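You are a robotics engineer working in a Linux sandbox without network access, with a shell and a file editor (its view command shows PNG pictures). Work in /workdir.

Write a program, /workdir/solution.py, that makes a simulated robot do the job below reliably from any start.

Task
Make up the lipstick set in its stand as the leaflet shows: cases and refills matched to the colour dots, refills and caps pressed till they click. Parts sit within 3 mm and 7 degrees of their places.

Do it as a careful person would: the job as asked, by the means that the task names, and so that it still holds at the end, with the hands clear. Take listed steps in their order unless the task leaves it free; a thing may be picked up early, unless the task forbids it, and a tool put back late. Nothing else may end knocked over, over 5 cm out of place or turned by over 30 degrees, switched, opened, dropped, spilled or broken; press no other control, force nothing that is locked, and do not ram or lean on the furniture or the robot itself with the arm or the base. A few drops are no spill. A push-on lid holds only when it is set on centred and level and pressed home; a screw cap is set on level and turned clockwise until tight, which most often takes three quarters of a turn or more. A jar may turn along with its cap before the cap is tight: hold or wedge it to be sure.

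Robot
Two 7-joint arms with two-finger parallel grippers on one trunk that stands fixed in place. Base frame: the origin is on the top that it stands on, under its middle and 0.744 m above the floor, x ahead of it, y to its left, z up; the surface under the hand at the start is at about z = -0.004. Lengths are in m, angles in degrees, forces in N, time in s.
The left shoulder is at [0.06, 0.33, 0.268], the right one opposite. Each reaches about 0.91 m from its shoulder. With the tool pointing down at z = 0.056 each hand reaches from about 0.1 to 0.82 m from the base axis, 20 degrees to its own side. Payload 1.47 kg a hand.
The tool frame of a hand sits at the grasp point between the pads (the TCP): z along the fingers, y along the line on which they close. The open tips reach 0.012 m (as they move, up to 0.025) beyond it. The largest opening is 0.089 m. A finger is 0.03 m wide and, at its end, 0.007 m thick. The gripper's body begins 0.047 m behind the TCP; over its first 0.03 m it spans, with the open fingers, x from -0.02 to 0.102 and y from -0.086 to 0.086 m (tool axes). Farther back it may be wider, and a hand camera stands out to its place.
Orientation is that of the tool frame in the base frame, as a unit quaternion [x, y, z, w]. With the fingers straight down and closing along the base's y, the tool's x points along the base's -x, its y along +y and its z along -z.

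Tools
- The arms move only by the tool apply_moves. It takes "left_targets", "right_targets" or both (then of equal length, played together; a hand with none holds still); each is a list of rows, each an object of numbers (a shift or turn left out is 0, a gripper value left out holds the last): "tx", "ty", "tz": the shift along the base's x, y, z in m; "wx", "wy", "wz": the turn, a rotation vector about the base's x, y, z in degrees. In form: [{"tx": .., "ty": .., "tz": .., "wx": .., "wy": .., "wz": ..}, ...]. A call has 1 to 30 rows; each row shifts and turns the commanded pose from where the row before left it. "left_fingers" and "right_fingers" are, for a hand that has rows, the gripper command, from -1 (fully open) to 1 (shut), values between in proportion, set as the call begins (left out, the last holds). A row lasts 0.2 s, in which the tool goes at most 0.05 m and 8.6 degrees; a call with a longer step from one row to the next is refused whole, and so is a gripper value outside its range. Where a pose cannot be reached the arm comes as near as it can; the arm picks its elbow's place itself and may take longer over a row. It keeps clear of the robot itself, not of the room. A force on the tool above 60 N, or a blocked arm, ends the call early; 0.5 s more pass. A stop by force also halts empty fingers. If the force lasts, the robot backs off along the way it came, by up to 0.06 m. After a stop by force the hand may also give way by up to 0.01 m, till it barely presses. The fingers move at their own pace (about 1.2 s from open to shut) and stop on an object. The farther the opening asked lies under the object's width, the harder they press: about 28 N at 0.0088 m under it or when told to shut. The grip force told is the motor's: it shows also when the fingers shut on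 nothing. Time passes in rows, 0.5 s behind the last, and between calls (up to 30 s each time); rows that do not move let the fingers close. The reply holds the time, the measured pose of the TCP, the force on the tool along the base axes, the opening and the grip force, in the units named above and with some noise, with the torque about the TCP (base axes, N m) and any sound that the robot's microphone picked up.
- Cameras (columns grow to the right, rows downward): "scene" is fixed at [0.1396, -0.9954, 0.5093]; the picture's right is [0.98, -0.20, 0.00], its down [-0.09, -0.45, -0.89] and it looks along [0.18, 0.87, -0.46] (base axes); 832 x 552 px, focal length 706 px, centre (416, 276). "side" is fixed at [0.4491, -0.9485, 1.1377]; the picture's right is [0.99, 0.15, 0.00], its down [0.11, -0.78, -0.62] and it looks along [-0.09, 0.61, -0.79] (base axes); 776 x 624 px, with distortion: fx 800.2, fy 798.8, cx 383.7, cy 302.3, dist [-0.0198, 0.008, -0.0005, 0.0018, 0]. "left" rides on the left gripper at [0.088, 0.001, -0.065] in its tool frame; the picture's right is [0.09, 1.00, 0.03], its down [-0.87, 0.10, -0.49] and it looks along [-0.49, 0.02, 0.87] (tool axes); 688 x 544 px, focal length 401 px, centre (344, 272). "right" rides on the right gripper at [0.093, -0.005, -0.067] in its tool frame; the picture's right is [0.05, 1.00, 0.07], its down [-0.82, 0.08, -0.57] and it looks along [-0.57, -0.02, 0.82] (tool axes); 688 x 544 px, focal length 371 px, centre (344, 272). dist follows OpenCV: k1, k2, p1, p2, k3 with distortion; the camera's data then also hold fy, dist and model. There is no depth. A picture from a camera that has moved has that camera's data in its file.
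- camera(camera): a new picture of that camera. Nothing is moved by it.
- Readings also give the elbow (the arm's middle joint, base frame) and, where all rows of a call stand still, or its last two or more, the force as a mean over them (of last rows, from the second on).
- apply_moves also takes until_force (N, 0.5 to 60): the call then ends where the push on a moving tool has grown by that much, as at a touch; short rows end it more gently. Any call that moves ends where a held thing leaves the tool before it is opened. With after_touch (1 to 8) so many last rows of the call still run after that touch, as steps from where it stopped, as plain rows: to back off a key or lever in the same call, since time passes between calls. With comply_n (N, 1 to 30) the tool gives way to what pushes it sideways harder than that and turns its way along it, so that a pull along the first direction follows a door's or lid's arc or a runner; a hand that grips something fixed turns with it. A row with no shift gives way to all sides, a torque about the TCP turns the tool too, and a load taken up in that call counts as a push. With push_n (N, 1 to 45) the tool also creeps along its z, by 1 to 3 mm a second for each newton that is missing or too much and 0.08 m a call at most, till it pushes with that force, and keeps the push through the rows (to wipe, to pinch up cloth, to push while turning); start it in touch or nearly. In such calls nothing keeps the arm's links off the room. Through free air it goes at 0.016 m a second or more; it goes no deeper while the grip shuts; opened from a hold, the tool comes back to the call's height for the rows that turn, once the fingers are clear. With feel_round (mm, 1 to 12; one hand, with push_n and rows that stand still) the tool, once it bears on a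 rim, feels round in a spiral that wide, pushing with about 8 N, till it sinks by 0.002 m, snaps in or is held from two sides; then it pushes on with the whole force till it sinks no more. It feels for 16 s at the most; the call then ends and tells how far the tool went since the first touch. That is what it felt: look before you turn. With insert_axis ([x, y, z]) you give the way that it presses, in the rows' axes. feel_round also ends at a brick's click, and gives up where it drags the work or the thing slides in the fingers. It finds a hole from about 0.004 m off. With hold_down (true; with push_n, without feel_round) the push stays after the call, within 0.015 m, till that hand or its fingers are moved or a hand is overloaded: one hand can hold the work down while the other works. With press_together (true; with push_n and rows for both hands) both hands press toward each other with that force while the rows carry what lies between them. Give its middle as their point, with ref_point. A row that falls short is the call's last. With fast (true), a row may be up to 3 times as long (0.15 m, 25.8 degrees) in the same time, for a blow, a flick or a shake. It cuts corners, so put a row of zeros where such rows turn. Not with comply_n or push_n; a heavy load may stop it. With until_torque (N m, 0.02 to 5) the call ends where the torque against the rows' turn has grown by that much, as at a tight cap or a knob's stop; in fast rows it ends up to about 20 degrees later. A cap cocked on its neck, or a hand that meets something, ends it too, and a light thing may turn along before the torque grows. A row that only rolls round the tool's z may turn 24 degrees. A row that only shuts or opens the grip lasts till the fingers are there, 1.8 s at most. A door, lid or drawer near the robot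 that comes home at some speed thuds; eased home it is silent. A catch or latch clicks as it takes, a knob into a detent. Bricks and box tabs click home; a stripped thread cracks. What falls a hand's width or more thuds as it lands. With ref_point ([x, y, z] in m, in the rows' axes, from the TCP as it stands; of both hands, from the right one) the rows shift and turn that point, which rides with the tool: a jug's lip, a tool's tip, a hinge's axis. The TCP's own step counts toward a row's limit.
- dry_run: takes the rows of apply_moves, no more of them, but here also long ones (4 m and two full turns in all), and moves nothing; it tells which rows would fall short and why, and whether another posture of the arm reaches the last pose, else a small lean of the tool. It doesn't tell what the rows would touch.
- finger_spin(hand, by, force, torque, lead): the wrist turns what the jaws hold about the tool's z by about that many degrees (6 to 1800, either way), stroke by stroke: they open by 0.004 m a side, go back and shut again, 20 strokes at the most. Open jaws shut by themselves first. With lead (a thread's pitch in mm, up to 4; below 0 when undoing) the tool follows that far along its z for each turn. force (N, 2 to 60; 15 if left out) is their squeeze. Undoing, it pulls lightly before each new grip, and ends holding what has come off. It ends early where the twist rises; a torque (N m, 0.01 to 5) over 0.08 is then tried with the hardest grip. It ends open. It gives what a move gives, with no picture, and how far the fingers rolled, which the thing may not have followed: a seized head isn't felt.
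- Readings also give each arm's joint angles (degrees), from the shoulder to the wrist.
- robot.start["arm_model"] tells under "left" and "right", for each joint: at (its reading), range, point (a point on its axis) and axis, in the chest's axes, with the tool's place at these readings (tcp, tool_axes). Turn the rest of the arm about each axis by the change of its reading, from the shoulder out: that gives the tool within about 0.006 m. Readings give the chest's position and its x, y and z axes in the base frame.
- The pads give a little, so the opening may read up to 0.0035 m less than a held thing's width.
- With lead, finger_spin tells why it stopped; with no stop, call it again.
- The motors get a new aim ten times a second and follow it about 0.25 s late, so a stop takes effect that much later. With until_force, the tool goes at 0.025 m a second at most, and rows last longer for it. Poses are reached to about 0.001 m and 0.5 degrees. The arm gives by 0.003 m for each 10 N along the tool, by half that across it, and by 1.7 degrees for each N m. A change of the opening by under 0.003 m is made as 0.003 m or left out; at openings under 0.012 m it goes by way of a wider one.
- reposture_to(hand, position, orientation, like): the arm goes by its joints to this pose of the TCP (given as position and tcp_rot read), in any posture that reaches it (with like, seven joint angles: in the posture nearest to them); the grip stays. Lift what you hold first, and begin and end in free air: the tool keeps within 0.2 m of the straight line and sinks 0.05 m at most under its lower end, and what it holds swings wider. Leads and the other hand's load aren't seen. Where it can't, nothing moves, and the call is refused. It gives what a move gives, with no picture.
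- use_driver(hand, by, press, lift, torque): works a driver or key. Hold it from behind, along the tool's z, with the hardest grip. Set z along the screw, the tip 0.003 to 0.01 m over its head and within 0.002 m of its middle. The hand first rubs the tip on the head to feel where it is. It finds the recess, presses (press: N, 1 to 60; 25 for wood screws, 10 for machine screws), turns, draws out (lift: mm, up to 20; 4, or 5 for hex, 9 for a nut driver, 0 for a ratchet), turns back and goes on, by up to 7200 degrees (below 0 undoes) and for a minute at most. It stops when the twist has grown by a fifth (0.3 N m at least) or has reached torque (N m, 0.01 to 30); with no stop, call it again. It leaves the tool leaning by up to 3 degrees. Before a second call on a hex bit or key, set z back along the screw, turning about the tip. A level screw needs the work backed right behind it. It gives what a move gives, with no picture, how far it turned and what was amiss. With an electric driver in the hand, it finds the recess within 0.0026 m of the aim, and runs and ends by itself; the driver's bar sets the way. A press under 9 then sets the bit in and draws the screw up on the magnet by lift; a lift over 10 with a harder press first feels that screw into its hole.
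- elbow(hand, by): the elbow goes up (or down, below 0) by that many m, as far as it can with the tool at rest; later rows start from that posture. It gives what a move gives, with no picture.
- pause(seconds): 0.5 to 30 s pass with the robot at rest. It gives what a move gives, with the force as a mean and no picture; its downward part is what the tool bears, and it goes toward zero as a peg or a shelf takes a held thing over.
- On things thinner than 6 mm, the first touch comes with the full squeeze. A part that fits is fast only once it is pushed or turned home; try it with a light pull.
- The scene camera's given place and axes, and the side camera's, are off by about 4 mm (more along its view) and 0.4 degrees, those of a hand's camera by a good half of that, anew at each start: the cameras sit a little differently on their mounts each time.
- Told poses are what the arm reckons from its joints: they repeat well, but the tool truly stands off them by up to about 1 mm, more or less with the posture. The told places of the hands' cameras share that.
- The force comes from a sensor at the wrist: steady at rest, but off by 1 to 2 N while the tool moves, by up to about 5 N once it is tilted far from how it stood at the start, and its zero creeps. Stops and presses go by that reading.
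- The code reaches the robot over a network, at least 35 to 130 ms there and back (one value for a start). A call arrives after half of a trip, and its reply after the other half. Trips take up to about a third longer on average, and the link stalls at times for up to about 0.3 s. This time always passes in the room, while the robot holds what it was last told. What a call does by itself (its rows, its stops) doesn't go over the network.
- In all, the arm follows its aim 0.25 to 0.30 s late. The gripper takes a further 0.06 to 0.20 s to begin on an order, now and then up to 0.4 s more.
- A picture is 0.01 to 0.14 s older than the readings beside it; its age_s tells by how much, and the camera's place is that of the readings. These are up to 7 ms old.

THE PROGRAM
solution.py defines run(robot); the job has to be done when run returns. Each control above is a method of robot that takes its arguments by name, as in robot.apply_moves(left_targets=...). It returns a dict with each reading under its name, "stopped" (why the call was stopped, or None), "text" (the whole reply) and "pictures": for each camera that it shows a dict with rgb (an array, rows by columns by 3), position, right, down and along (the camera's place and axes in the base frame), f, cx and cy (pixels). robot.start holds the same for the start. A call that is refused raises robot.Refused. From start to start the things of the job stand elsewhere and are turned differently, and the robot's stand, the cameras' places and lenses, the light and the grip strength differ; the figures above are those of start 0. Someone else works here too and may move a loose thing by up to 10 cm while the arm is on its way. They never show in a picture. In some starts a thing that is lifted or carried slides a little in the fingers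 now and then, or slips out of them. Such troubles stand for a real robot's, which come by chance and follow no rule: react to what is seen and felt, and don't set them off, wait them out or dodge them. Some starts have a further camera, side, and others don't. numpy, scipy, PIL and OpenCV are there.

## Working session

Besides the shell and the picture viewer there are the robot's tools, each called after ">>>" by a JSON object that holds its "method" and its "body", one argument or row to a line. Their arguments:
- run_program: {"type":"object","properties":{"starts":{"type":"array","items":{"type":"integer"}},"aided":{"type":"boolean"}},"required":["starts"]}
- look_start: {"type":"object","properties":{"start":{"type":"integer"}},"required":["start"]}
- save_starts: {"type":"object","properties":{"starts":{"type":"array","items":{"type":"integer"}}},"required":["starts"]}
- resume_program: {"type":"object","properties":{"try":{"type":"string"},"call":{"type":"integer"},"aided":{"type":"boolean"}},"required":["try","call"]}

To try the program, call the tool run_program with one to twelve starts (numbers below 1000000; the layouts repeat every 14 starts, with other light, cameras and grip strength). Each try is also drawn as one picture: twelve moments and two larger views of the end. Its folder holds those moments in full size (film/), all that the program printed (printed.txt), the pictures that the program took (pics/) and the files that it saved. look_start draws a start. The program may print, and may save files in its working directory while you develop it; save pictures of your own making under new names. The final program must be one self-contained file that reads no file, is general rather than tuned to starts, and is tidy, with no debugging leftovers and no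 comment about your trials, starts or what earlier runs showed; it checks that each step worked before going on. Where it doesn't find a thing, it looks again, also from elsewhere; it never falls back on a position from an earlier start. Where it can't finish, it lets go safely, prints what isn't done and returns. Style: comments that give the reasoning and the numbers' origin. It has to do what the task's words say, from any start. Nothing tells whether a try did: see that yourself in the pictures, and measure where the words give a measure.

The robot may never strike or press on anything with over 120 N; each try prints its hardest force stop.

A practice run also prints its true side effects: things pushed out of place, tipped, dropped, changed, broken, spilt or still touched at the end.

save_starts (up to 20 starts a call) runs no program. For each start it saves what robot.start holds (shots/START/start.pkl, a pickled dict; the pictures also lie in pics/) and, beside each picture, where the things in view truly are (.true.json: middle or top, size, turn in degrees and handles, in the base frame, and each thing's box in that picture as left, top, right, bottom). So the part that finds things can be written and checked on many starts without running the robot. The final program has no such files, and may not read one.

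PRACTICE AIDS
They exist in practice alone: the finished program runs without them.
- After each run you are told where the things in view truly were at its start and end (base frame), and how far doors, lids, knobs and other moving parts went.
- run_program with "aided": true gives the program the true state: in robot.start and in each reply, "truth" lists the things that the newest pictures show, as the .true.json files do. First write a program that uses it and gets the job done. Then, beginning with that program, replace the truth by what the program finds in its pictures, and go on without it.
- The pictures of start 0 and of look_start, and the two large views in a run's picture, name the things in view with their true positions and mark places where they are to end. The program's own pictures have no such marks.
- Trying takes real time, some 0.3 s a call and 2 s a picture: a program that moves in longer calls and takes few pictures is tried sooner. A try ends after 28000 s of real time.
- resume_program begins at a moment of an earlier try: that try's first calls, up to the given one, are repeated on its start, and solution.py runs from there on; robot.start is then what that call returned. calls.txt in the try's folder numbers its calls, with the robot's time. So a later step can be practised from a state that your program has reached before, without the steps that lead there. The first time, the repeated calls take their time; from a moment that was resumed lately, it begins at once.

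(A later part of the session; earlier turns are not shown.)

```bash
cd /workdir; cat > show.py <<'E'
import json,glob,pickle
for s in range(14):
    T={}
    for f in glob.glob(f'shots/{s}/pics/*.true.json'):
        for t in json.load(open(f))['things']:
            T[(t['name'],tuple(t['centre']))]=t
    st=pickle.load(open(f'shots/{s}/start.pkl','rb'))
    print('==',s, st['left_position'], st['right_position'], {k:(v['position'],v['rgb'].shape,v['f']) for k,v in st['pictures'].items()})
    for k in sorted(T):
        t=T[k]; print('  ',t['name'],t['centre'],t['size'],t['yaw'],t['tilt'],t['foot_top_z'], {a:b for a,b in t.items() if a not in ('name','centre','size','yaw','tilt','foot_top_z','box')} or '')
E
python3 show.py; python3 -c "
import pickle
st=pickle.load(open('shots/0/start.pkl','rb'))
for k,v in st.items():
    if k!='pictures': print(k,v)
print({k:v for k,v in st['pictures']['left'].items() if k!='rgb'})
"
```

```text
== 0 [0.3737, 0.1167, 0.342] [0.3507, -0.1739, 0.3348] {'scene': (array([ 0.1396, -0.9954,  0.5093]), (552, 832, 3), 706.5), 'right': (array([ 0.2585, -0.1781,  0.4012]), (544, 688, 3), 370.9), 'left': (array([0.2851, 0.1171, 0.4058]), (544, 688, 3), 401.0), 'side': (array([ 0.4491, -0.9485,  1.1377]), (624, 776, 3), 800.2)}
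   clear lipstick cap [0.196, 0.044, 0.007] [0.021, 0.021, 0.045] -28.0 90 [-0.004, 0.017] 
   clear lipstick cap [0.235, 0.221, 0.007] [0.021, 0.021, 0.045] 83.0 90 [-0.004, 0.017] 
   clear lipstick cap [0.242, -0.306, 0.007] [0.021, 0.021, 0.045] -134.0 90 [-0.004, 0.017] 
   clear lipstick cap [0.332, 0.03, 0.007] [0.021, 0.021, 0.045] 108.0 90 [-0.004, 0.017] 
   lip brush [0.258, -0.538, 0.046] [0.011, 0.011, 0.09] 173.0 0 [0.001, 0.091] 
   lipstick case [0.057, 0.204, 0.016] [0.02, 0.02, 0.039] -54.0 0 [-0.004, 0.036] 
   lipstick case [0.101, -0.001, 0.016] [0.02, 0.02, 0.039] -143.0 0 [-0.004, 0.036] 
   lipstick case [0.145, 0.043, 0.016] [0.02, 0.02, 0.039] 52.0 0 [-0.004, 0.036] 
   lipstick case [0.288, 0.032, 0.016] [0.02, 0.02, 0.039] -119.0 0 [-0.004, 0.036] 
   lipstick leaflet [0.615, -0.142, 0.12] [0.391, 0.18, 0.247] -88.0 0 [-0.004, 0.244] 
   lipstick refill [0.128, -0.067, 0.003] [0.013, 0.013, 0.045] 11.0 90 [-0.004, 0.009] 
   lipstick refill [0.301, -0.387, 0.003] [0.013, 0.013, 0.045] 124.0 90 [-0.004, 0.009] 
   lipstick refill [0.355, -0.252, 0.003] [0.013, 0.013, 0.045] 49.0 90 [-0.004, 0.009] 
   lipstick refill [0.41, -0.485, 0.003] [0.013, 0.013, 0.045] 111.0 90 [-0.004, 0.009] 
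   lipstick stand [0.276, -0.145, 0.008] [0.216, 0.066, 0.024] -118.0 0 [-0.004, 0.021] 
== 1 [0.349, 0.5378, 0.3428] [0.3887, 0.0492, 0.2863] {'scene': (array([ 0.4061, -0.6516,  0.6133]), (552, 832, 3), 672.6), 'right': (array([0.2999, 0.0515, 0.3501]), (544, 688, 3), 398.2), 'left': (array([0.2569, 0.5348, 0.4098]), (544, 688, 3), 341.5), 'side': (array([-0.228 , -0.1485,  0.8553]), (624, 776, 3), 620.4)}
   clear lipstick cap [0.307, 0.433, 0.002] [0.021, 0.021, 0.044] 25.0 90 [-0.009, 0.012] 
   clear lipstick cap [0.35, 0.011, 0.002] [0.021, 0.021, 0.044] -32.0 90 [-0.009, 0.012] 
   clear lipstick cap [0.434, 0.388, 0.002] [0.021, 0.021, 0.044] 145.0 90 [-0.009, 0.012] 
   clear lipstick cap [0.503, 0.361, 0.002] [0.021, 0.021, 0.044] -90.0 90 [-0.009, 0.012] 
   lip brush [0.149, -0.156, 0.04] [0.011, 0.011, 0.089] -34.0 0 [-0.004, 0.085] 
   lipstick case [0.35, 0.518, 0.011] [0.019, 0.019, 0.039] 48.0 0 [-0.009, 0.03] 
   lipstick case [0.362, 0.32, 0.011] [0.019, 0.019, 0.039] 85.0 0 [-0.009, 0.03] 
   lipstick case [0.481, 0.532, 0.011] [0.019, 0.019, 0.039] -65.0 0 [-0.009, 0.03] 
   lipstick case [0.581, 0.405, 0.011] [0.019, 0.019, 0.039] 74.0 0 [-0.009, 0.03] 
   lipstick leaflet [0.65, 0.112, 0.119] [0.404, 0.185, 0.255] -107.0 0 [-0.009, 0.247] 
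   lipstick refill [0.127, -0.218, -0.002] [0.012, 0.012, 0.044] -140.0 90 [-0.009, 0.004] 
   lipstick refill [0.177, 0.118, -0.002] [0.012, 0.012, 0.044] 88.0 90 [-0.009, 0.004] 
   lipstick refill [0.296, 0.007, -0.002] [0.012, 0.012, 0.044] 101.0 90 [-0.009, 0.004] 
   lipstick refill [0.314, -0.191, -0.002] [0.012, 0.012, 0.044] 68.0 90 [-0.009, 0.004] 
   lipstick stand [0.299, 0.166, 0.003] [0.212, 0.065, 0.024] -114.0 0 [-0.009, 0.015] 
   refill holder [0.183, -0.082, -0.001] [0.203, 0.042, 0.015] -115.0 0 [-0.009, 0.006] 
== 2 [0.4315, 0.4736, 0.2854] [0.3894, 0.0413, 0.2889] {'scene': (array([-0.3445, -0.2909,  0.7076]), (552, 832, 3), 640.7), 'right': (array([0.2968, 0.0366, 0.3568]), (544, 688, 3), 358.1), 'left': (array([0.3426, 0.4723, 0.3523]), (544, 688, 3), 378.3), 'side': (array([ 0.4447, -0.4927,  0.7075]), (624, 776, 3), 777.7)}
   clear lipstick cap [0.382, 0.227, 0.006] [0.021, 0.021, 0.045] -163.0 90 [-0.005, 0.016] 
   clear lipstick cap [0.438, 0.304, 0.006] [0.021, 0.021, 0.045] -90.0 90 [-0.005, 0.016] 
   clear lipstick cap [0.497, 0.295, 0.006] [0.021, 0.021, 0.045] 112.0 90 [-0.005, 0.016] 
   clear lipstick cap [0.559, 0.38, 0.006] [0.021, 0.021, 0.045] -6.0 90 [-0.005, 0.016] 
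   lip brush [0.205, -0.205, 0.045] [0.011, 0.011, 0.091] 175.0 0 [0.0, 0.091] 
   lipstick case [0.134, 0.205, 0.015] [0.02, 0.02, 0.04] 147.0 0 [-0.005, 0.035] 
   lipstick case [0.322, 0.298, 0.015] [0.02, 0.02, 0.04] -109.0 0 [-0.005, 0.035] 
   lipstick case [0.352, 0.262, 0.015] [0.02, 0.02, 0.04] 16.0 0 [-0.005, 0.035] 
   lipstick case [0.437, 0.531, 0.015] [0.02, 0.02, 0.04] 90.0 0 [-0.005, 0.035] 
   lipstick leaflet [0.606, 0.041, 0.118] [0.391, 0.179, 0.247] -110.0 0 [-0.005, 0.242] 
   lipstick refill [0.065, -0.092, 0.001] [0.013, 0.013, 0.045] -77.0 90 [-0.005, 0.008] 
   lipstick refill [0.132, -0.042, 0.001] [0.013, 0.013, 0.045] 35.0 90 [-0.005, 0.008] 
   lipstick refill [0.171, -0.113, 0.001] [0.013, 0.013, 0.045] 121.0 90 [-0.005, 0.008] 
   lipstick refill [0.387, -0.068, 0.001] [0.013, 0.013, 0.045] 153.0 90 [-0.005, 0.008] 
   lipstick stand [0.294, 0.128, 0.007] [0.218, 0.066, 0.025] -57.0 0 [-0.005, 0.02] 
   refill holder [0.227, -0.125, 0.003] [0.208, 0.043, 0.015] -105.0 0 [-0.005, 0.01] 
== 3 [0.0685, 0.7305, 0.2814] [0.4629, 0.0043, 0.2734] {'scene': (array([ 0.3829, -0.5742,  0.7017]), (552, 832, 3), 609.1), 'right': (array([0.3708, 0.0006, 0.3408]), (544, 688, 3), 349.8), 'left': (array([-0.0197,  0.7256,  0.3502]), (544, 688, 3), 350.5), 'side': (array([-0.1385,  0.2135,  1.4713]), (624, 776, 3), 824.9)}
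   clear lipstick cap [0.22, 0.44, 0.002] [0.021, 0.021, 0.044] 16.0 90 [-0.009, 0.012] 
   clear lipstick cap [0.356, 0.336, 0.002] [0.021, 0.021, 0.044] -102.0 90 [-0.009, 0.012] 
   clear lipstick cap [0.443, 0.639, 0.002] [0.021, 0.021, 0.044] -127.0 90 [-0.009, 0.012] 
   clear lipstick cap [0.522, 0.517, 0.002] [0.021, 0.021, 0.044] -45.0 90 [-0.009, 0.012] 
   lip brush [0.309, -0.144, 0.041] [0.011, 0.011, 0.09] -23.0 0 [-0.004, 0.086] 
   lipstick case [0.221, 0.389, 0.011] [0.02, 0.02, 0.039] -97.0 0 [-0.009, 0.031] 
   lipstick case [0.313, 0.546, 0.011] [0.02, 0.02, 0.039] 172.0 0 [-0.009, 0.031] 
   lipstick case [0.392, 0.582, 0.011] [0.02, 0.02, 0.039] 121.0 0 [-0.009, 0.031] 
   lipstick case [0.417, 0.424, 0.011] [0.02, 0.02, 0.039] -98.0 0 [-0.009, 0.031] 
   lipstick leaflet [0.581, 0.153, 0.124] [0.419, 0.192, 0.265] -87.0 0 [-0.009, 0.256] 
   lipstick refill [0.146, 0.164, -0.002] [0.013, 0.013, 0.045] 152.0 90 [-0.009, 0.004] 
   lipstick refill [0.21, -0.017, -0.002] [0.013, 0.013, 0.045] 179.0 90 [-0.009, 0.004] 
   lipstick refill [0.33, -0.225, -0.002] [0.013, 0.013, 0.045] 100.0 90 [-0.009, 0.004] 
   lipstick refill [0.434, -0.058, -0.002] [0.013, 0.013, 0.045] 6.0 90 [-0.009, 0.004] 
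   lipstick stand [0.269, 0.164, 0.003] [0.215, 0.065, 0.024] -131.0 0 [-0.009, 0.016] 
   refill holder [0.293, -0.063, -0.001] [0.206, 0.042, 0.015] -79.0 0 [-0.009, 0.006] 
== 4 [0.4142, 0.2068, 0.2642] [0.4364, -0.1526, 0.2555] {'scene': (array([-0.0166,  0.4238,  0.8507]), (552, 832, 3), 580.0), 'right': (array([ 0.3497, -0.1569,  0.3225]), (544, 688, 3), 397.7), 'left': (array([0.3206, 0.2067, 0.3332]), (544, 688, 3), 397.4), 'side': (array([ 0.3485, -0.782 ,  0.6423]), (624, 776, 3), 716.6)}
   clear lipstick cap [0.06, 0.217, 0.006] [0.021, 0.021, 0.045] -19.0 90 [-0.004, 0.017] 
   clear lipstick cap [0.267, 0.164, 0.006] [0.021, 0.021, 0.045] 175.0 90 [-0.004, 0.017] 
   clear lipstick cap [0.4, -0.032, 0.006] [0.021, 0.021, 0.045] -60.0 90 [-0.004, 0.017] 
   clear lipstick cap [0.417, 0.036, 0.006] [0.021, 0.021, 0.045] 43.0 90 [-0.004, 0.017] 
   lip brush [0.216, -0.434, 0.046] [0.011, 0.011, 0.091] 111.0 0 [0.001, 0.091] 
   lipstick case [0.285, 0.323, 0.016] [0.02, 0.02, 0.04] -52.0 0 [-0.004, 0.035] 
   lipstick case [0.313, 0.222, 0.016] [0.02, 0.02, 0.04] -108.0 0 [-0.004, 0.035] 
   lipstick case [0.447, 0.133, 0.016] [0.02, 0.02, 0.04] 103.0 0 [-0.004, 0.035] 
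   lipstick case [0.484, 0.037, 0.016] [0.02, 0.02, 0.04] 109.0 0 [-0.004, 0.035] 
   lipstick leaflet [0.637, -0.166, 0.128] [0.42, 0.192, 0.265] -96.0 0 [-0.004, 0.261] 
   lipstick refill [0.14, -0.125, 0.002] [0.013, 0.013, 0.045] -51.0 90 [-0.004, 0.008] 
   lipstick refill [0.141, -0.25, 0.002] [0.013, 0.013, 0.045] 50.0 90 [-0.004, 0.008] 
   lipstick refill [0.174, -0.292, 0.002] [0.013, 0.013, 0.045] -31.0 90 [-0.004, 0.008] 
   lipstick refill [0.44, -0.311, 0.002] [0.013, 0.013, 0.045] 136.0 90 [-0.004, 0.008] 
   lipstick stand [0.317, -0.091, 0.008] [0.217, 0.066, 0.025] -80.0 0 [-0.004, 0.02] 
   refill holder [0.259, -0.363, 0.003] [0.207, 0.042, 0.015] -121.0 0 [-0.004, 0.011] 
== 5 [0.3676, 0.3503, 0.3474] [0.3884, -0.0527, 0.2866] {'scene': (array([ 0.1245, -0.7554,  0.6244]), (552, 832, 3), 596.9), 'right': (array([ 0.3055, -0.0456,  0.3495]), (544, 688, 3), 392.5), 'left': (array([0.2801, 0.354 , 0.4152]), (544, 688, 3), 347.2), 'side': (array([-0.002 , -1.3964,  0.9926]), (624, 776, 3), 858.4)}
   clear lipstick cap [0.242, 0.149, 0.008] [0.021, 0.021, 0.044] 114.0 90 [-0.002, 0.019] 
   clear lipstick cap [0.3, 0.207, 0.008] [0.021, 0.021, 0.044] 171.0 90 [-0.002, 0.019] 
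   clear lipstick cap [0.422, 0.147, 0.008] [0.021, 0.021, 0.044] -59.0 90 [-0.002, 0.019] 
   clear lipstick cap [0.425, 0.249, 0.008] [0.021, 0.021, 0.044] 126.0 90 [-0.002, 0.019] 
   lip brush [0.237, -0.292, 0.047] [0.011, 0.011, 0.089] -177.0 0 [0.002, 0.092] 
   lipstick case [0.185, 0.135, 0.017] [0.02, 0.02, 0.039] 117.0 0 [-0.002, 0.037] 
   lipstick case [0.2, 0.39, 0.017] [0.02, 0.02, 0.039] -148.0 0 [-0.002, 0.037] 
   lipstick case [0.325, 0.3, 0.017] [0.02, 0.02, 0.039] 37.0 0 [-0.002, 0.037] 
   lipstick case [0.453, 0.392, 0.017] [0.02, 0.02, 0.039] 129.0 0 [-0.002, 0.037] 
   lipstick leaflet [0.636, 0.004, 0.126] [0.405, 0.186, 0.256] -89.0 0 [-0.002, 0.253] 
   lipstick refill [0.335, -0.352, 0.004] [0.012, 0.012, 0.045] 62.0 90 [-0.002, 0.01] 
   lipstick refill [0.382, -0.32, 0.004] [0.012, 0.012, 0.045] 140.0 90 [-0.002, 0.01] 
   lipstick refill [0.419, -0.182, 0.004] [0.012, 0.012, 0.045] -92.0 90 [-0.002, 0.01] 
   lipstick refill [0.425, -0.253, 0.004] [0.012, 0.012, 0.045] 29.0 90 [-0.002, 0.01] 
   lipstick stand [0.32, 0.033, 0.01] [0.214, 0.065, 0.024] -101.0 0 [-0.002, 0.022] 
   refill holder [0.201, -0.218, 0.005] [0.205, 0.042, 0.015] -64.0 0 [-0.002, 0.013] 
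== 6 [0.4659, 0.2617, 0.2503] [0.3676, -0.1358, 0.3418] {'scene': (array([ 0.1118, -0.7714,  0.7674]), (552, 832, 3), 662.6), 'right': (array([ 0.2744, -0.1385,  0.4098]), (544, 688, 3), 359.2), 'left': (array([0.3753, 0.2646, 0.3161]), (544, 688, 3), 341.0), 'side': (array([ 0.4905, -1.369 ,  1.2297]), (624, 776, 3), 841.5)}
   clear lipstick cap [0.091, -0.018, 0.01] [0.022, 0.022, 0.046] 10.0 90 [-0.001, 0.021] 
   clear lipstick cap [0.156, -0.051, 0.01] [0.022, 0.022, 0.046] 62.0 90 [-0.001, 0.021] 
   clear lipstick cap [0.206, 0.159, 0.01] [0.022, 0.022, 0.046] -90.0 90 [-0.001, 0.021] 
   lip brush [0.403, -0.514, 0.051] [0.012, 0.012, 0.093] 25.0 0 [0.004, 0.098] 
   lipstick case [0.244, 0.067, 0.02] [0.02, 0.02, 0.041] 153.0 0 [-0.001, 0.04] 
   lipstick case [0.291, 0.216, 0.02] [0.02, 0.02, 0.041] -19.0 0 [-0.001, 0.04] 
   lipstick case [0.358, 0.084, 0.02] [0.02, 0.02, 0.041] 154.0 0 [-0.001, 0.04] 
   lipstick case [0.388, 0.137, 0.02] [0.02, 0.02, 0.041] -46.0 0 [-0.001, 0.04] 
   lipstick leaflet [0.632, -0.081, 0.125] [0.397, 0.182, 0.251] -88.0 0 [-0.001, 0.25] 
   lipstick refill [0.13, -0.136, 0.006] [0.013, 0.013, 0.047] 11.0 90 [-0.001, 0.012] 
   lipstick refill [0.3, -0.477, 0.006] [0.013, 0.013, 0.047] 142.0 90 [-0.001, 0.012] 
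   lipstick refill [0.356, -0.291, 0.006] [0.013, 0.013, 0.047] -117.0 90 [-0.001, 0.012] 
   lipstick refill [0.413, -0.252, 0.006] [0.013, 0.013, 0.047] -49.0 90 [-0.001, 0.012] 
   lipstick stand [0.306, -0.087, 0.012] [0.224, 0.068, 0.025] -117.0 0 [-0.001, 0.025] 
   refill holder [0.408, -0.429, 0.007] [0.214, 0.044, 0.016] -94.0 0 [-0.001, 0.015] 
== 7 [0.5161, 0.0674, 0.3457] [0.3995, -0.3787, 0.2931] {'scene': (array([-0.103 , -0.0205,  0.7843]), (552, 832, 3), 340.3), 'right': (array([ 0.3136, -0.3757,  0.3612]), (544, 688, 3), 350.7), 'left': (array([0.422 , 0.0644, 0.4112]), (544, 688, 3), 347.6), 'side': (array([ 0.3737, -0.8517,  0.6173]), (624, 776, 3), 723.8)}
   clear lipstick cap [0.061, 0.102, 0.007] [0.021, 0.021, 0.045] -106.0 90 [-0.003, 0.018] 
   clear lipstick cap [0.259, 0.095, 0.007] [0.021, 0.021, 0.045] 119.0 90 [-0.003, 0.018] 
   clear lipstick cap [0.338, -0.02, 0.007] [0.021, 0.021, 0.045] -122.0 90 [-0.003, 0.018] 
   clear lipstick cap [0.339, 0.076, 0.007] [0.021, 0.021, 0.045] -173.0 90 [-0.003, 0.018] 
   lip brush [0.296, -0.494, 0.047] [0.011, 0.011, 0.091] -170.0 0 [0.001, 0.092] 
   lipstick case [0.104, 0.168, 0.017] [0.02, 0.02, 0.04] -174.0 0 [-0.003, 0.036] 
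   lipstick case [0.124, -0.112, 0.017] [0.02, 0.02, 0.04] -36.0 0 [-0.003, 0.036] 
   lipstick case [0.164, 0.028, 0.017] [0.02, 0.02, 0.04] -121.0 0 [-0.003, 0.036] 
   lipstick case [0.292, 0.152, 0.017] [0.02, 0.02, 0.04] -141.0 0 [-0.003, 0.036] 
   lipstick leaflet [0.518, -0.107, 0.121] [0.394, 0.181, 0.249] -106.0 0 [-0.003, 0.246] 
   lipstick refill [0.126, -0.26, 0.003] [0.013, 0.013, 0.045] -144.0 90 [-0.003, 0.009] 
   lipstick refill [0.175, -0.279, 0.003] [0.013, 0.013, 0.045] 66.0 90 [-0.003, 0.009] 
   lipstick refill [0.377, -0.33, 0.003] [0.013, 0.013, 0.045] 144.0 90 [-0.003, 0.009] 
   lipstick refill [0.471, -0.398, 0.003] [0.013, 0.013, 0.045] 163.0 90 [-0.003, 0.009] 
   lipstick stand [0.285, -0.167, 0.009] [0.218, 0.066, 0.025] -76.0 0 [-0.003, 0.021] 
   refill holder [0.304, -0.411, 0.004] [0.208, 0.043, 0.015] -95.0 0 [-0.003, 0.012] 
== 8 [0.3601, 0.1545, 0.3398] [0.4522, -0.236, 0.305] {'scene': (array([ 0.3626, -0.8744,  0.6651]), (552, 832, 3), 573.1), 'right': (array([ 0.3652, -0.2334,  0.3739]), (544, 688, 3), 367.5), 'left': (array([0.2671, 0.1543, 0.4073]), (544, 688, 3), 337.7), 'side': (array([-0.1225,  0.4163,  0.8255]), (624, 776, 3), 794.9)}
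   clear lipstick cap [0.153, 0.111, 0.008] [0.022, 0.022, 0.047] 68.0 90 [-0.003, 0.019] 
   clear lipstick cap [0.235, 0.016, 0.008] [0.022, 0.022, 0.047] 154.0 90 [-0.003, 0.019] 
   clear lipstick cap [0.383, -0.014, 0.008] [0.022, 0.022, 0.047] -168.0 90 [-0.003, 0.019] 
   clear lipstick cap [0.412, 0.125, 0.008] [0.022, 0.022, 0.047] 172.0 90 [-0.003, 0.019] 
   lip brush [0.089, -0.517, 0.049] [0.012, 0.012, 0.094] -119.0 0 [0.002, 0.096] 
   lipstick case [0.082, 0.181, 0.017] [0.021, 0.021, 0.041] 46.0 0 [-0.003, 0.038] 
   lipstick case [0.256, 0.064, 0.017] [0.021, 0.021, 0.041] 89.0 0 [-0.003, 0.038] 
   lipstick case [0.328, 0.069, 0.017] [0.021, 0.021, 0.041] 150.0 0 [-0.003, 0.038] 
   lipstick case [0.404, 0.213, 0.017] [0.021, 0.021, 0.041] -66.0 0 [-0.003, 0.038] 
   lipstick leaflet [0.531, -0.226, 0.123] [0.398, 0.183, 0.252] -84.0 0 [-0.003, 0.248] 
   lipstick refill [0.212, -0.519, 0.003] [0.013, 0.013, 0.047] 54.0 90 [-0.003, 0.01] 
   lipstick refill [0.293, -0.308, 0.003] [0.013, 0.013, 0.047] 2.0 90 [-0.003, 0.01] 
   lipstick refill [0.316, -0.373, 0.003] [0.013, 0.013, 0.047] -113.0 90 [-0.003, 0.01] 
   lipstick refill [0.389, -0.391, 0.003] [0.013, 0.013, 0.047] -55.0 90 [-0.003, 0.01] 
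   lipstick stand [0.218, -0.169, 0.01] [0.226, 0.069, 0.026] -129.0 0 [-0.003, 0.022] 
== 9 [0.0684, 0.7306, 0.2718] [0.4332, -0.3304, 0.2717] {'scene': (array([-0.1067,  0.023 ,  0.7823]), (552, 832, 3), 425.2), 'right': (array([ 0.3442, -0.3321,  0.3365]), (544, 688, 3), 383.9), 'left': (array([-0.0242,  0.7315,  0.3384]), (544, 688, 3), 341.5), 'side': (array([0.4762, 0.7583, 0.9872]), (624, 776, 3), 740.6)}
   clear lipstick cap [0.07, 0.535, 0.011] [0.022, 0.022, 0.047] 145.0 90 [0.0, 0.022] 
   clear lipstick cap [0.182, 0.435, 0.011] [0.022, 0.022, 0.047] 49.0 90 [0.0, 0.022] 
   clear lipstick cap [0.23, 0.427, 0.011] [0.022, 0.022, 0.047] -109.0 90 [0.0, 0.022] 
   clear lipstick cap [0.267, -0.026, 0.011] [0.022, 0.022, 0.047] 117.0 90 [0.0, 0.022] 
   lip brush [0.132, -0.225, 0.052] [0.012, 0.012, 0.096] -130.0 0 [0.005, 0.1] 
   lipstick case [0.017, 0.516, 0.021] [0.021, 0.021, 0.042] 158.0 0 [0.0, 0.041] 
   lipstick case [0.056, 0.254, 0.021] [0.021, 0.021, 0.042] 55.0 0 [0.0, 0.041] 
   lipstick case [0.122, 0.611, 0.021] [0.021, 0.021, 0.042] -30.0 0 [0.0, 0.041] 
   lipstick case [0.142, 0.485, 0.021] [0.021, 0.021, 0.042] -140.0 0 [0.0, 0.041] 
   lipstick refill [0.183, -0.02, 0.006] [0.013, 0.013, 0.048] 96.0 90 [0.0, 0.013] 
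   lipstick refill [0.307, -0.092, 0.006] [0.013, 0.013, 0.048] 57.0 90 [0.0, 0.013] 
   lipstick refill [0.35, 0.012, 0.006] [0.013, 0.013, 0.048] 121.0 90 [0.0, 0.013] 
   lipstick refill [0.372, -0.099, 0.006] [0.013, 0.013, 0.048] -90.0 90 [0.0, 0.013] 
== 10 [0.4377, 0.15, 0.3001] [0.5306, -0.2554, 0.2409] {'scene': (array([-0.261 , -0.508 ,  0.9123]), (552, 832, 3), 642.7), 'right': (array([ 0.4387, -0.2486,  0.3052]), (544, 688, 3), 327.6), 'left': (array([0.3528, 0.1488, 0.364 ]), (544, 688, 3), 371.9), 'side': (array([-0.5918, -0.8757,  1.4761]), (624, 776, 3), 849.9)}
   clear lipstick cap [0.092, 0.195, 0.005] [0.022, 0.022, 0.047] 3.0 90 [-0.006, 0.016] 
   clear lipstick cap [0.21, 0.068, 0.005] [0.022, 0.022, 0.047] 28.0 90 [-0.006, 0.016] 
   clear lipstick cap [0.267, 0.193, 0.005] [0.022, 0.022, 0.047] 99.0 90 [-0.006, 0.016] 
   clear lipstick cap [0.33, 0.032, 0.005] [0.022, 0.022, 0.047] 107.0 90 [-0.006, 0.016] 
   lip brush [0.234, -0.536, 0.046] [0.012, 0.012, 0.094] 33.0 0 [-0.001, 0.093] 
   lipstick case [0.143, 0.009, 0.014] [0.021, 0.021, 0.041] -179.0 0 [-0.006, 0.035] 
   lipstick case [0.189, -0.035, 0.014] [0.021, 0.021, 0.041] -5.0 0 [-0.006, 0.035] 
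   lipstick case [0.222, 0.009, 0.014] [0.021, 0.021, 0.041] 38.0 0 [-0.006, 0.035] 
   lipstick case [0.337, 0.243, 0.014] [0.021, 0.021, 0.041] 125.0 0 [-0.006, 0.035] 
   lipstick leaflet [0.588, -0.204, 0.121] [0.402, 0.184, 0.254] -101.0 0 [-0.006, 0.248] 
   lipstick refill [0.115, -0.187, 0.0] [0.013, 0.013, 0.047] -41.0 90 [-0.006, 0.007] 
   lipstick refill [0.43, -0.018, 0.0] [0.013, 0.013, 0.047] -114.0 90 [-0.006, 0.007] 
   lipstick stand [0.31, -0.193, 0.007] [0.226, 0.069, 0.026] -110.0 0 [-0.006, 0.019] 
   refill holder [0.268, -0.457, 0.002] [0.216, 0.044, 0.016] -113.0 0 [-0.006, 0.01] 
== 11 [0.4363, 0.4498, 0.344] [0.3874, 0.0577, 0.3036] {'scene': (array([ 0.3096, -0.6962,  0.6335]), (552, 832, 3), 575.4), 'right': (array([0.3001, 0.061 , 0.3689]), (544, 688, 3), 344.4), 'left': (array([0.3423, 0.4534, 0.4095]), (544, 688, 3), 337.9), 'side': (array([0.002 , 0.0318, 1.0768]), (624, 776, 3), 714.4)}
   clear lipstick cap [0.309, 0.488, 0.008] [0.022, 0.022, 0.046] 27.0 90 [-0.003, 0.019] 
   clear lipstick cap [0.343, 0.294, 0.008] [0.022, 0.022, 0.046] -145.0 90 [-0.003, 0.019] 
   clear lipstick cap [0.521, 0.317, 0.008] [0.022, 0.022, 0.046] 67.0 90 [-0.003, 0.019] 
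   lip brush [0.129, -0.224, 0.048] [0.012, 0.012, 0.093] 122.0 0 [0.002, 0.095] 
   lipstick case [0.298, 0.31, 0.017] [0.02, 0.02, 0.041] -149.0 0 [-0.003, 0.038] 
   lipstick case [0.349, 0.366, 0.017] [0.02, 0.02, 0.041] 150.0 0 [-0.003, 0.038] 
   lipstick case [0.39, 0.202, 0.017] [0.02, 0.02, 0.041] -164.0 0 [-0.003, 0.038] 
   lipstick case [0.455, 0.497, 0.017] [0.02, 0.02, 0.041] -166.0 0 [-0.003, 0.038] 
   lipstick leaflet [0.593, 0.02, 0.124] [0.403, 0.185, 0.254] -95.0 0 [-0.003, 0.251] 
   lipstick refill [0.215, -0.104, 0.003] [0.013, 0.013, 0.047] -150.0 90 [-0.003, 0.01] 
   lipstick refill [0.243, -0.243, 0.003] [0.013, 0.013, 0.047] 38.0 90 [-0.003, 0.01] 
   lipstick refill [0.275, -0.151, 0.003] [0.013, 0.013, 0.047] -101.0 90 [-0.003, 0.01] 
   lipstick refill [0.377, -0.3, 0.003] [0.013, 0.013, 0.047] -157.0 90 [-0.003, 0.01] 
   lipstick stand [0.249, 0.052, 0.009] [0.223, 0.068, 0.025] -127.0 0 [-0.003, 0.022] 
== 12 [0.4258, 0.1809, 0.2364] [0.443, -0.2439, 0.2962] {'scene': (array([-0.1389,  0.3575,  0.8876]), (552, 832, 3), 567.2), 'right': (array([ 0.3566, -0.2382,  0.3612]), (544, 688, 3), 331.6), 'left': (array([0.3375, 0.1803, 0.2999]), (544, 688, 3), 361.8), 'side': (array([ 0.3897, -0.7214,  0.6864]), (624, 776, 3), 833.1)}
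   clear lipstick cap [0.212, 0.151, 0.003] [0.022, 0.022, 0.047] 26.0 90 [-0.008, 0.014] 
   clear lipstick cap [0.26, 0.205, 0.003] [0.022, 0.022, 0.047] 170.0 90 [-0.008, 0.014] 
   clear lipstick cap [0.263, 0.317, 0.003] [0.022, 0.022, 0.047] 25.0 90 [-0.008, 0.014] 
   clear lipstick cap [0.339, -0.235, 0.003] [0.022, 0.022, 0.047] -94.0 90 [-0.008, 0.014] 
   lip brush [0.32, -0.387, 0.045] [0.012, 0.012, 0.095] 38.0 0 [-0.003, 0.092] 
   lipstick case [0.083, 0.136, 0.013] [0.021, 0.021, 0.042] 26.0 0 [-0.008, 0.034] 
   lipstick case [0.143, 0.203, 0.013] [0.021, 0.021, 0.042] 105.0 0 [-0.008, 0.034] 
   lipstick case [0.31, 0.149, 0.013] [0.021, 0.021, 0.042] 5.0 0 [-0.008, 0.034] 
   lipstick case [0.415, 0.202, 0.013] [0.021, 0.021, 0.042] -117.0 0 [-0.008, 0.034] 
   lipstick leaflet [0.602, -0.058, 0.119] [0.403, 0.185, 0.254] -88.0 0 [-0.008, 0.246] 
   lipstick refill [0.1, -0.18, -0.001] [0.013, 0.013, 0.048] 119.0 90 [-0.008, 0.005] 
   lipstick refill [0.164, -0.249, -0.001] [0.013, 0.013, 0.048] 174.0 90 [-0.008, 0.005] 
   lipstick refill [0.18, -0.192, -0.001] [0.013, 0.013, 0.048] -52.0 90 [-0.008, 0.005] 
   lipstick refill [0.428, -0.266, -0.001] [0.013, 0.013, 0.048] 175.0 90 [-0.008, 0.005] 
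   lipstick stand [0.333, -0.047, 0.005] [0.228, 0.069, 0.026] -112.0 0 [-0.008, 0.018] 
   refill holder [0.287, -0.306, 0.0] [0.218, 0.045, 0.016] -68.0 0 [-0.008, 0.008] 
== 13 [0.4268, 0.1808, 0.2777] [0.4046, -0.2246, 0.2805] {'scene': (array([-0.5878, -1.0585,  1.3446]), (552, 832, 3), 758.3), 'right': (array([ 0.313 , -0.2213,  0.3471]), (544, 688, 3), 367.9), 'left': (array([0.3426, 0.1833, 0.343 ]), (544, 688, 3), 390.0), 'side': (array([0.0112, 0.1198, 1.0701]), (624, 776, 3), 667.8)}
   clear lipstick cap [0.213, 0.127, 0.007] [0.022, 0.022, 0.047] 125.0 90 [-0.004, 0.018] 
   clear lipstick cap [0.277, 0.303, 0.007] [0.022, 0.022, 0.047] 63.0 90 [-0.004, 0.018] 
   clear lipstick cap [0.408, 0.247, 0.007] [0.022, 0.022, 0.047] -136.0 90 [-0.004, 0.018] 
   clear lipstick cap [0.419, 0.152, 0.007] [0.022, 0.022, 0.047] 75.0 90 [-0.004, 0.018] 
   lip brush [0.363, -0.415, 0.048] [0.012, 0.012, 0.094] 145.0 0 [0.001, 0.095] 
   lipstick case [0.065, 0.048, 0.017] [0.021, 0.021, 0.041] -153.0 0 [-0.004, 0.037] 
   lipstick case [0.105, 0.004, 0.017] [0.021, 0.021, 0.041] 90.0 0 [-0.004, 0.037] 
   lipstick case [0.227, -0.215, 0.017] [0.021, 0.021, 0.041] -128.0 0 [-0.004, 0.037] 
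   lipstick case [0.472, 0.217, 0.017] [0.021, 0.021, 0.041] -126.0 0 [-0.004, 0.037] 
   lipstick leaflet [0.544, -0.061, 0.119] [0.39, 0.179, 0.247] -90.0 0 [-0.004, 0.243] 
   lipstick refill [0.154, -0.481, 0.002] [0.013, 0.013, 0.047] 116.0 90 [-0.004, 0.009] 
   lipstick refill [0.192, -0.284, 0.002] [0.013, 0.013, 0.047] 133.0 90 [-0.004, 0.009] 
   lipstick refill [0.297, -0.301, 0.002] [0.013, 0.013, 0.047] 174.0 90 [-0.004, 0.009] 
   lipstick refill [0.468, -0.323, 0.002] [0.013, 0.013, 0.047] -123.0 90 [-0.004, 0.009] 
   lipstick stand [0.306, -0.114, 0.009] [0.225, 0.069, 0.025] -89.0 0 [-0.004, 0.021] 
   refill holder [0.376, -0.33, 0.004] [0.216, 0.044, 0.016] -99.0 0 [-0.004, 0.012] 
stopped None
text clock: 0.0
left_position: [0.3737, 0.1167, 0.342]
left_tcp_rot: [0.001, 1.0, -0.001, 0.001]
left_contact_force: [0.0, 0.0, 0.0]
left_moment: [0.0, 0.0, 0.0]
left_grip_width: 0.0888
left_gripper_force: 0.3
left_joint angles: [51.1, -19.9, -13.9, 117.6, -4.7, 81.8, -141.4]
left_elbow: [0.037, 0.378, 0.561]
right_position: [0.3507, -0.1739, 0.3348]
right_tcp_rot: [0.0, 1.0, 0.0, 0.0]
right_contact_force: [0.0, 0.0, 0.0]
right_moment: [0.0, 0.0, 0.0]
right_grip_width: 0.0888
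right_gripper_force: 0.0
right_joint angles: [61.2, -32.6, -24.3, 126.1, -12.9, 84.3, -138.3]
right_elbow: [0.0221, -0.443, 0.5411]
chest position: [0.0, -0.0001, 0.2681]
chest axes: [[1.0, 0.0, 0.0], [0.0, 1.0, 0.0], [0.0, 0.0, 1.0]]
clock 0.0
left_position [0.3737, 0.1167, 0.342]
left_tcp_rot [0.001, 1.0, -0.001, 0.001]
left_contact_force [0.0, 0.0, 0.0]
left_moment [0.0, 0.0, 0.0]
left_grip_width 0.0888
left_gripper_force 0.3
left_joint angles [51.1, -19.9, -13.9, 117.6, -4.7, 81.8, -141.4]
left_elbow [0.037, 0.378, 0.561]
right_position [0.3507, -0.1739, 0.3348]
right_tcp_rot [0.0, 1.0, 0.0, 0.0]
right_contact_force [0.0, 0.0, 0.0]
right_moment [0.0, 0.0, 0.0]
right_grip_width 0.0888
right_gripper_force 0.0
right_joint angles [61.2, -32.6, -24.3, 126.1, -12.9, 84.3, -138.3]
right_elbow [0.0221, -0.443, 0.5411]
chest position [0.0, -0.0001, 0.2681]
chest axes [[1.0, 0.0, 0.0], [0.0, 1.0, 0.0], [0.0, 0.0, 1.0]]
arm_model {'left': {'at': [51.09, -19.94, -13.87, 117.59, -4.72, 81.76, -141.38], 'range': [[-175.0, 175.0], [-116.0, 118.0], [-175.0, 175.0], [-3.0, 181.0], [-175.0, 175.0], [-95.0, 178.0], [-175.0, 175.0]], 'point': [[0.06, 0.33, 0.0], [0.06, 0.33, 0.0], [-0.0028, 0.4078, 0.2755], [0.0371, 0.3784, 0.2929], [0.3143, 0.1645, 0.3207], [0.3143, 0.1645, 0.3207], [0.3737, 0.1169, 0.2238]], 'axis': [[0.0, 0.0, -1.0], [0.7781, 0.6281, 0.0], [0.2142, -0.2654, -0.94], [0.614, 0.7851, -0.0817], [-0.7725, 0.6189, 0.1419], [0.6252, 0.7804, -0.0003], [-0.0009, 0.0011, 1.0]], 'slides': [False, False, False, False, False, False, False], 'tcp': [0.3738, 0.1167, 0.074], 'tool_axes': [[-1.0, 0.0014, -0.0009], [0.0014, 1.0, -0.0011], [0.0009, -0.0011, -1.0]]}, 'right': {'at': [61.2, -32.59, -24.3, 126.1, -12.86, 84.29, -138.31], 'range': [[-175.0, 175.0], [-116.0, 118.0], [-175.0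, 175.0], [-3.0, 181.0], [-175.0, 175.0], [-95.0, 178.0], [-175.0, 175.0]], 'point': [[0.06, -0.33, 0.0], [0.06, -0.33, 0.0], [-0.016, -0.4683, 0.2469], [0.0223, -0.4434, 0.2727], [0.294, -0.2246, 0.3137], [0.294, -0.2246, 0.3137], [0.3507, -0.1741, 0.2167]], 'axis': [[0.0, 0.0, 1.0], [-0.8763, 0.4817, 0.0], [-0.2594, -0.472, 0.8426], [-0.6317, 0.7428, 0.2216], [0.7431, 0.6617, -0.0997], [-0.665, 0.7468, 0.0001], [-0.0002, -0.0001, -1.0]], 'slides': [False, False, False, False, False, False, False], 'tcp': [0.3507, -0.1741, 0.0669], 'tool_axes': [[-1.0, 0.0002, 0.0002], [0.0002, 1.0, -0.0001], [-0.0002, -0.0001, -1.0]]}}
{'position': array([0.2851, 0.1171, 0.4058]), 'right': array([-0.093 ,  0.9953, -0.0283]), 'down': array([0.8658, 0.0948, 0.4913]), 'along': array([ 0.4917,  0.0212, -0.8705]), 'f': 401.0, 'cx': 344.0, 'cy': 272.0, 'age_s': 0.041}
```

```bash
cd /workdir; mkdir -p v; cat > mont.py <<'E'
import cv2,numpy as np,sys
def mont(files,out,cols=2,w=None):
    ims=[cv2.imread(f) if isinstance(f,str) else f for f in files]
    if w: ims=[cv2.resize(i,(w,int(i.shape[0]*w/i.shape[1])),interpolation=cv2.INTER_AREA if w<i.shape[1] else cv2.INTER_CUBIC) for i in ims]
    H=max(i.shape[0] for i in ims);W=max(i.shape[1] for i in ims)
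    rows=(len(ims)+cols-1)//cols
    M=np.zeros((rows*H,cols*W,3),np.uint8)
    for k,i in enumerate(ims): M[k//cols*H:k//cols*H+i.shape[0],k%cols*W:k%cols*W+i.shape[1]]=i
    cv2.imwrite(out,M)
if __name__=='__main__':
    mont(sys.argv[4:],sys.argv[1],int(sys.argv[2]),int(sys.argv[3]) or None)
E
python3 mont.py v/a.png 2 0 shots/{1,2,3,4}/pics/000_scene.png;python3 mont.py v/b.png 2 0 shots/{5,6,7,8}/pics/000_scene.png; python3 mont.py v/c.png 2 0 shots/{9,10,12,13}/pics/000_scene.png
```

```text
(no output)
```

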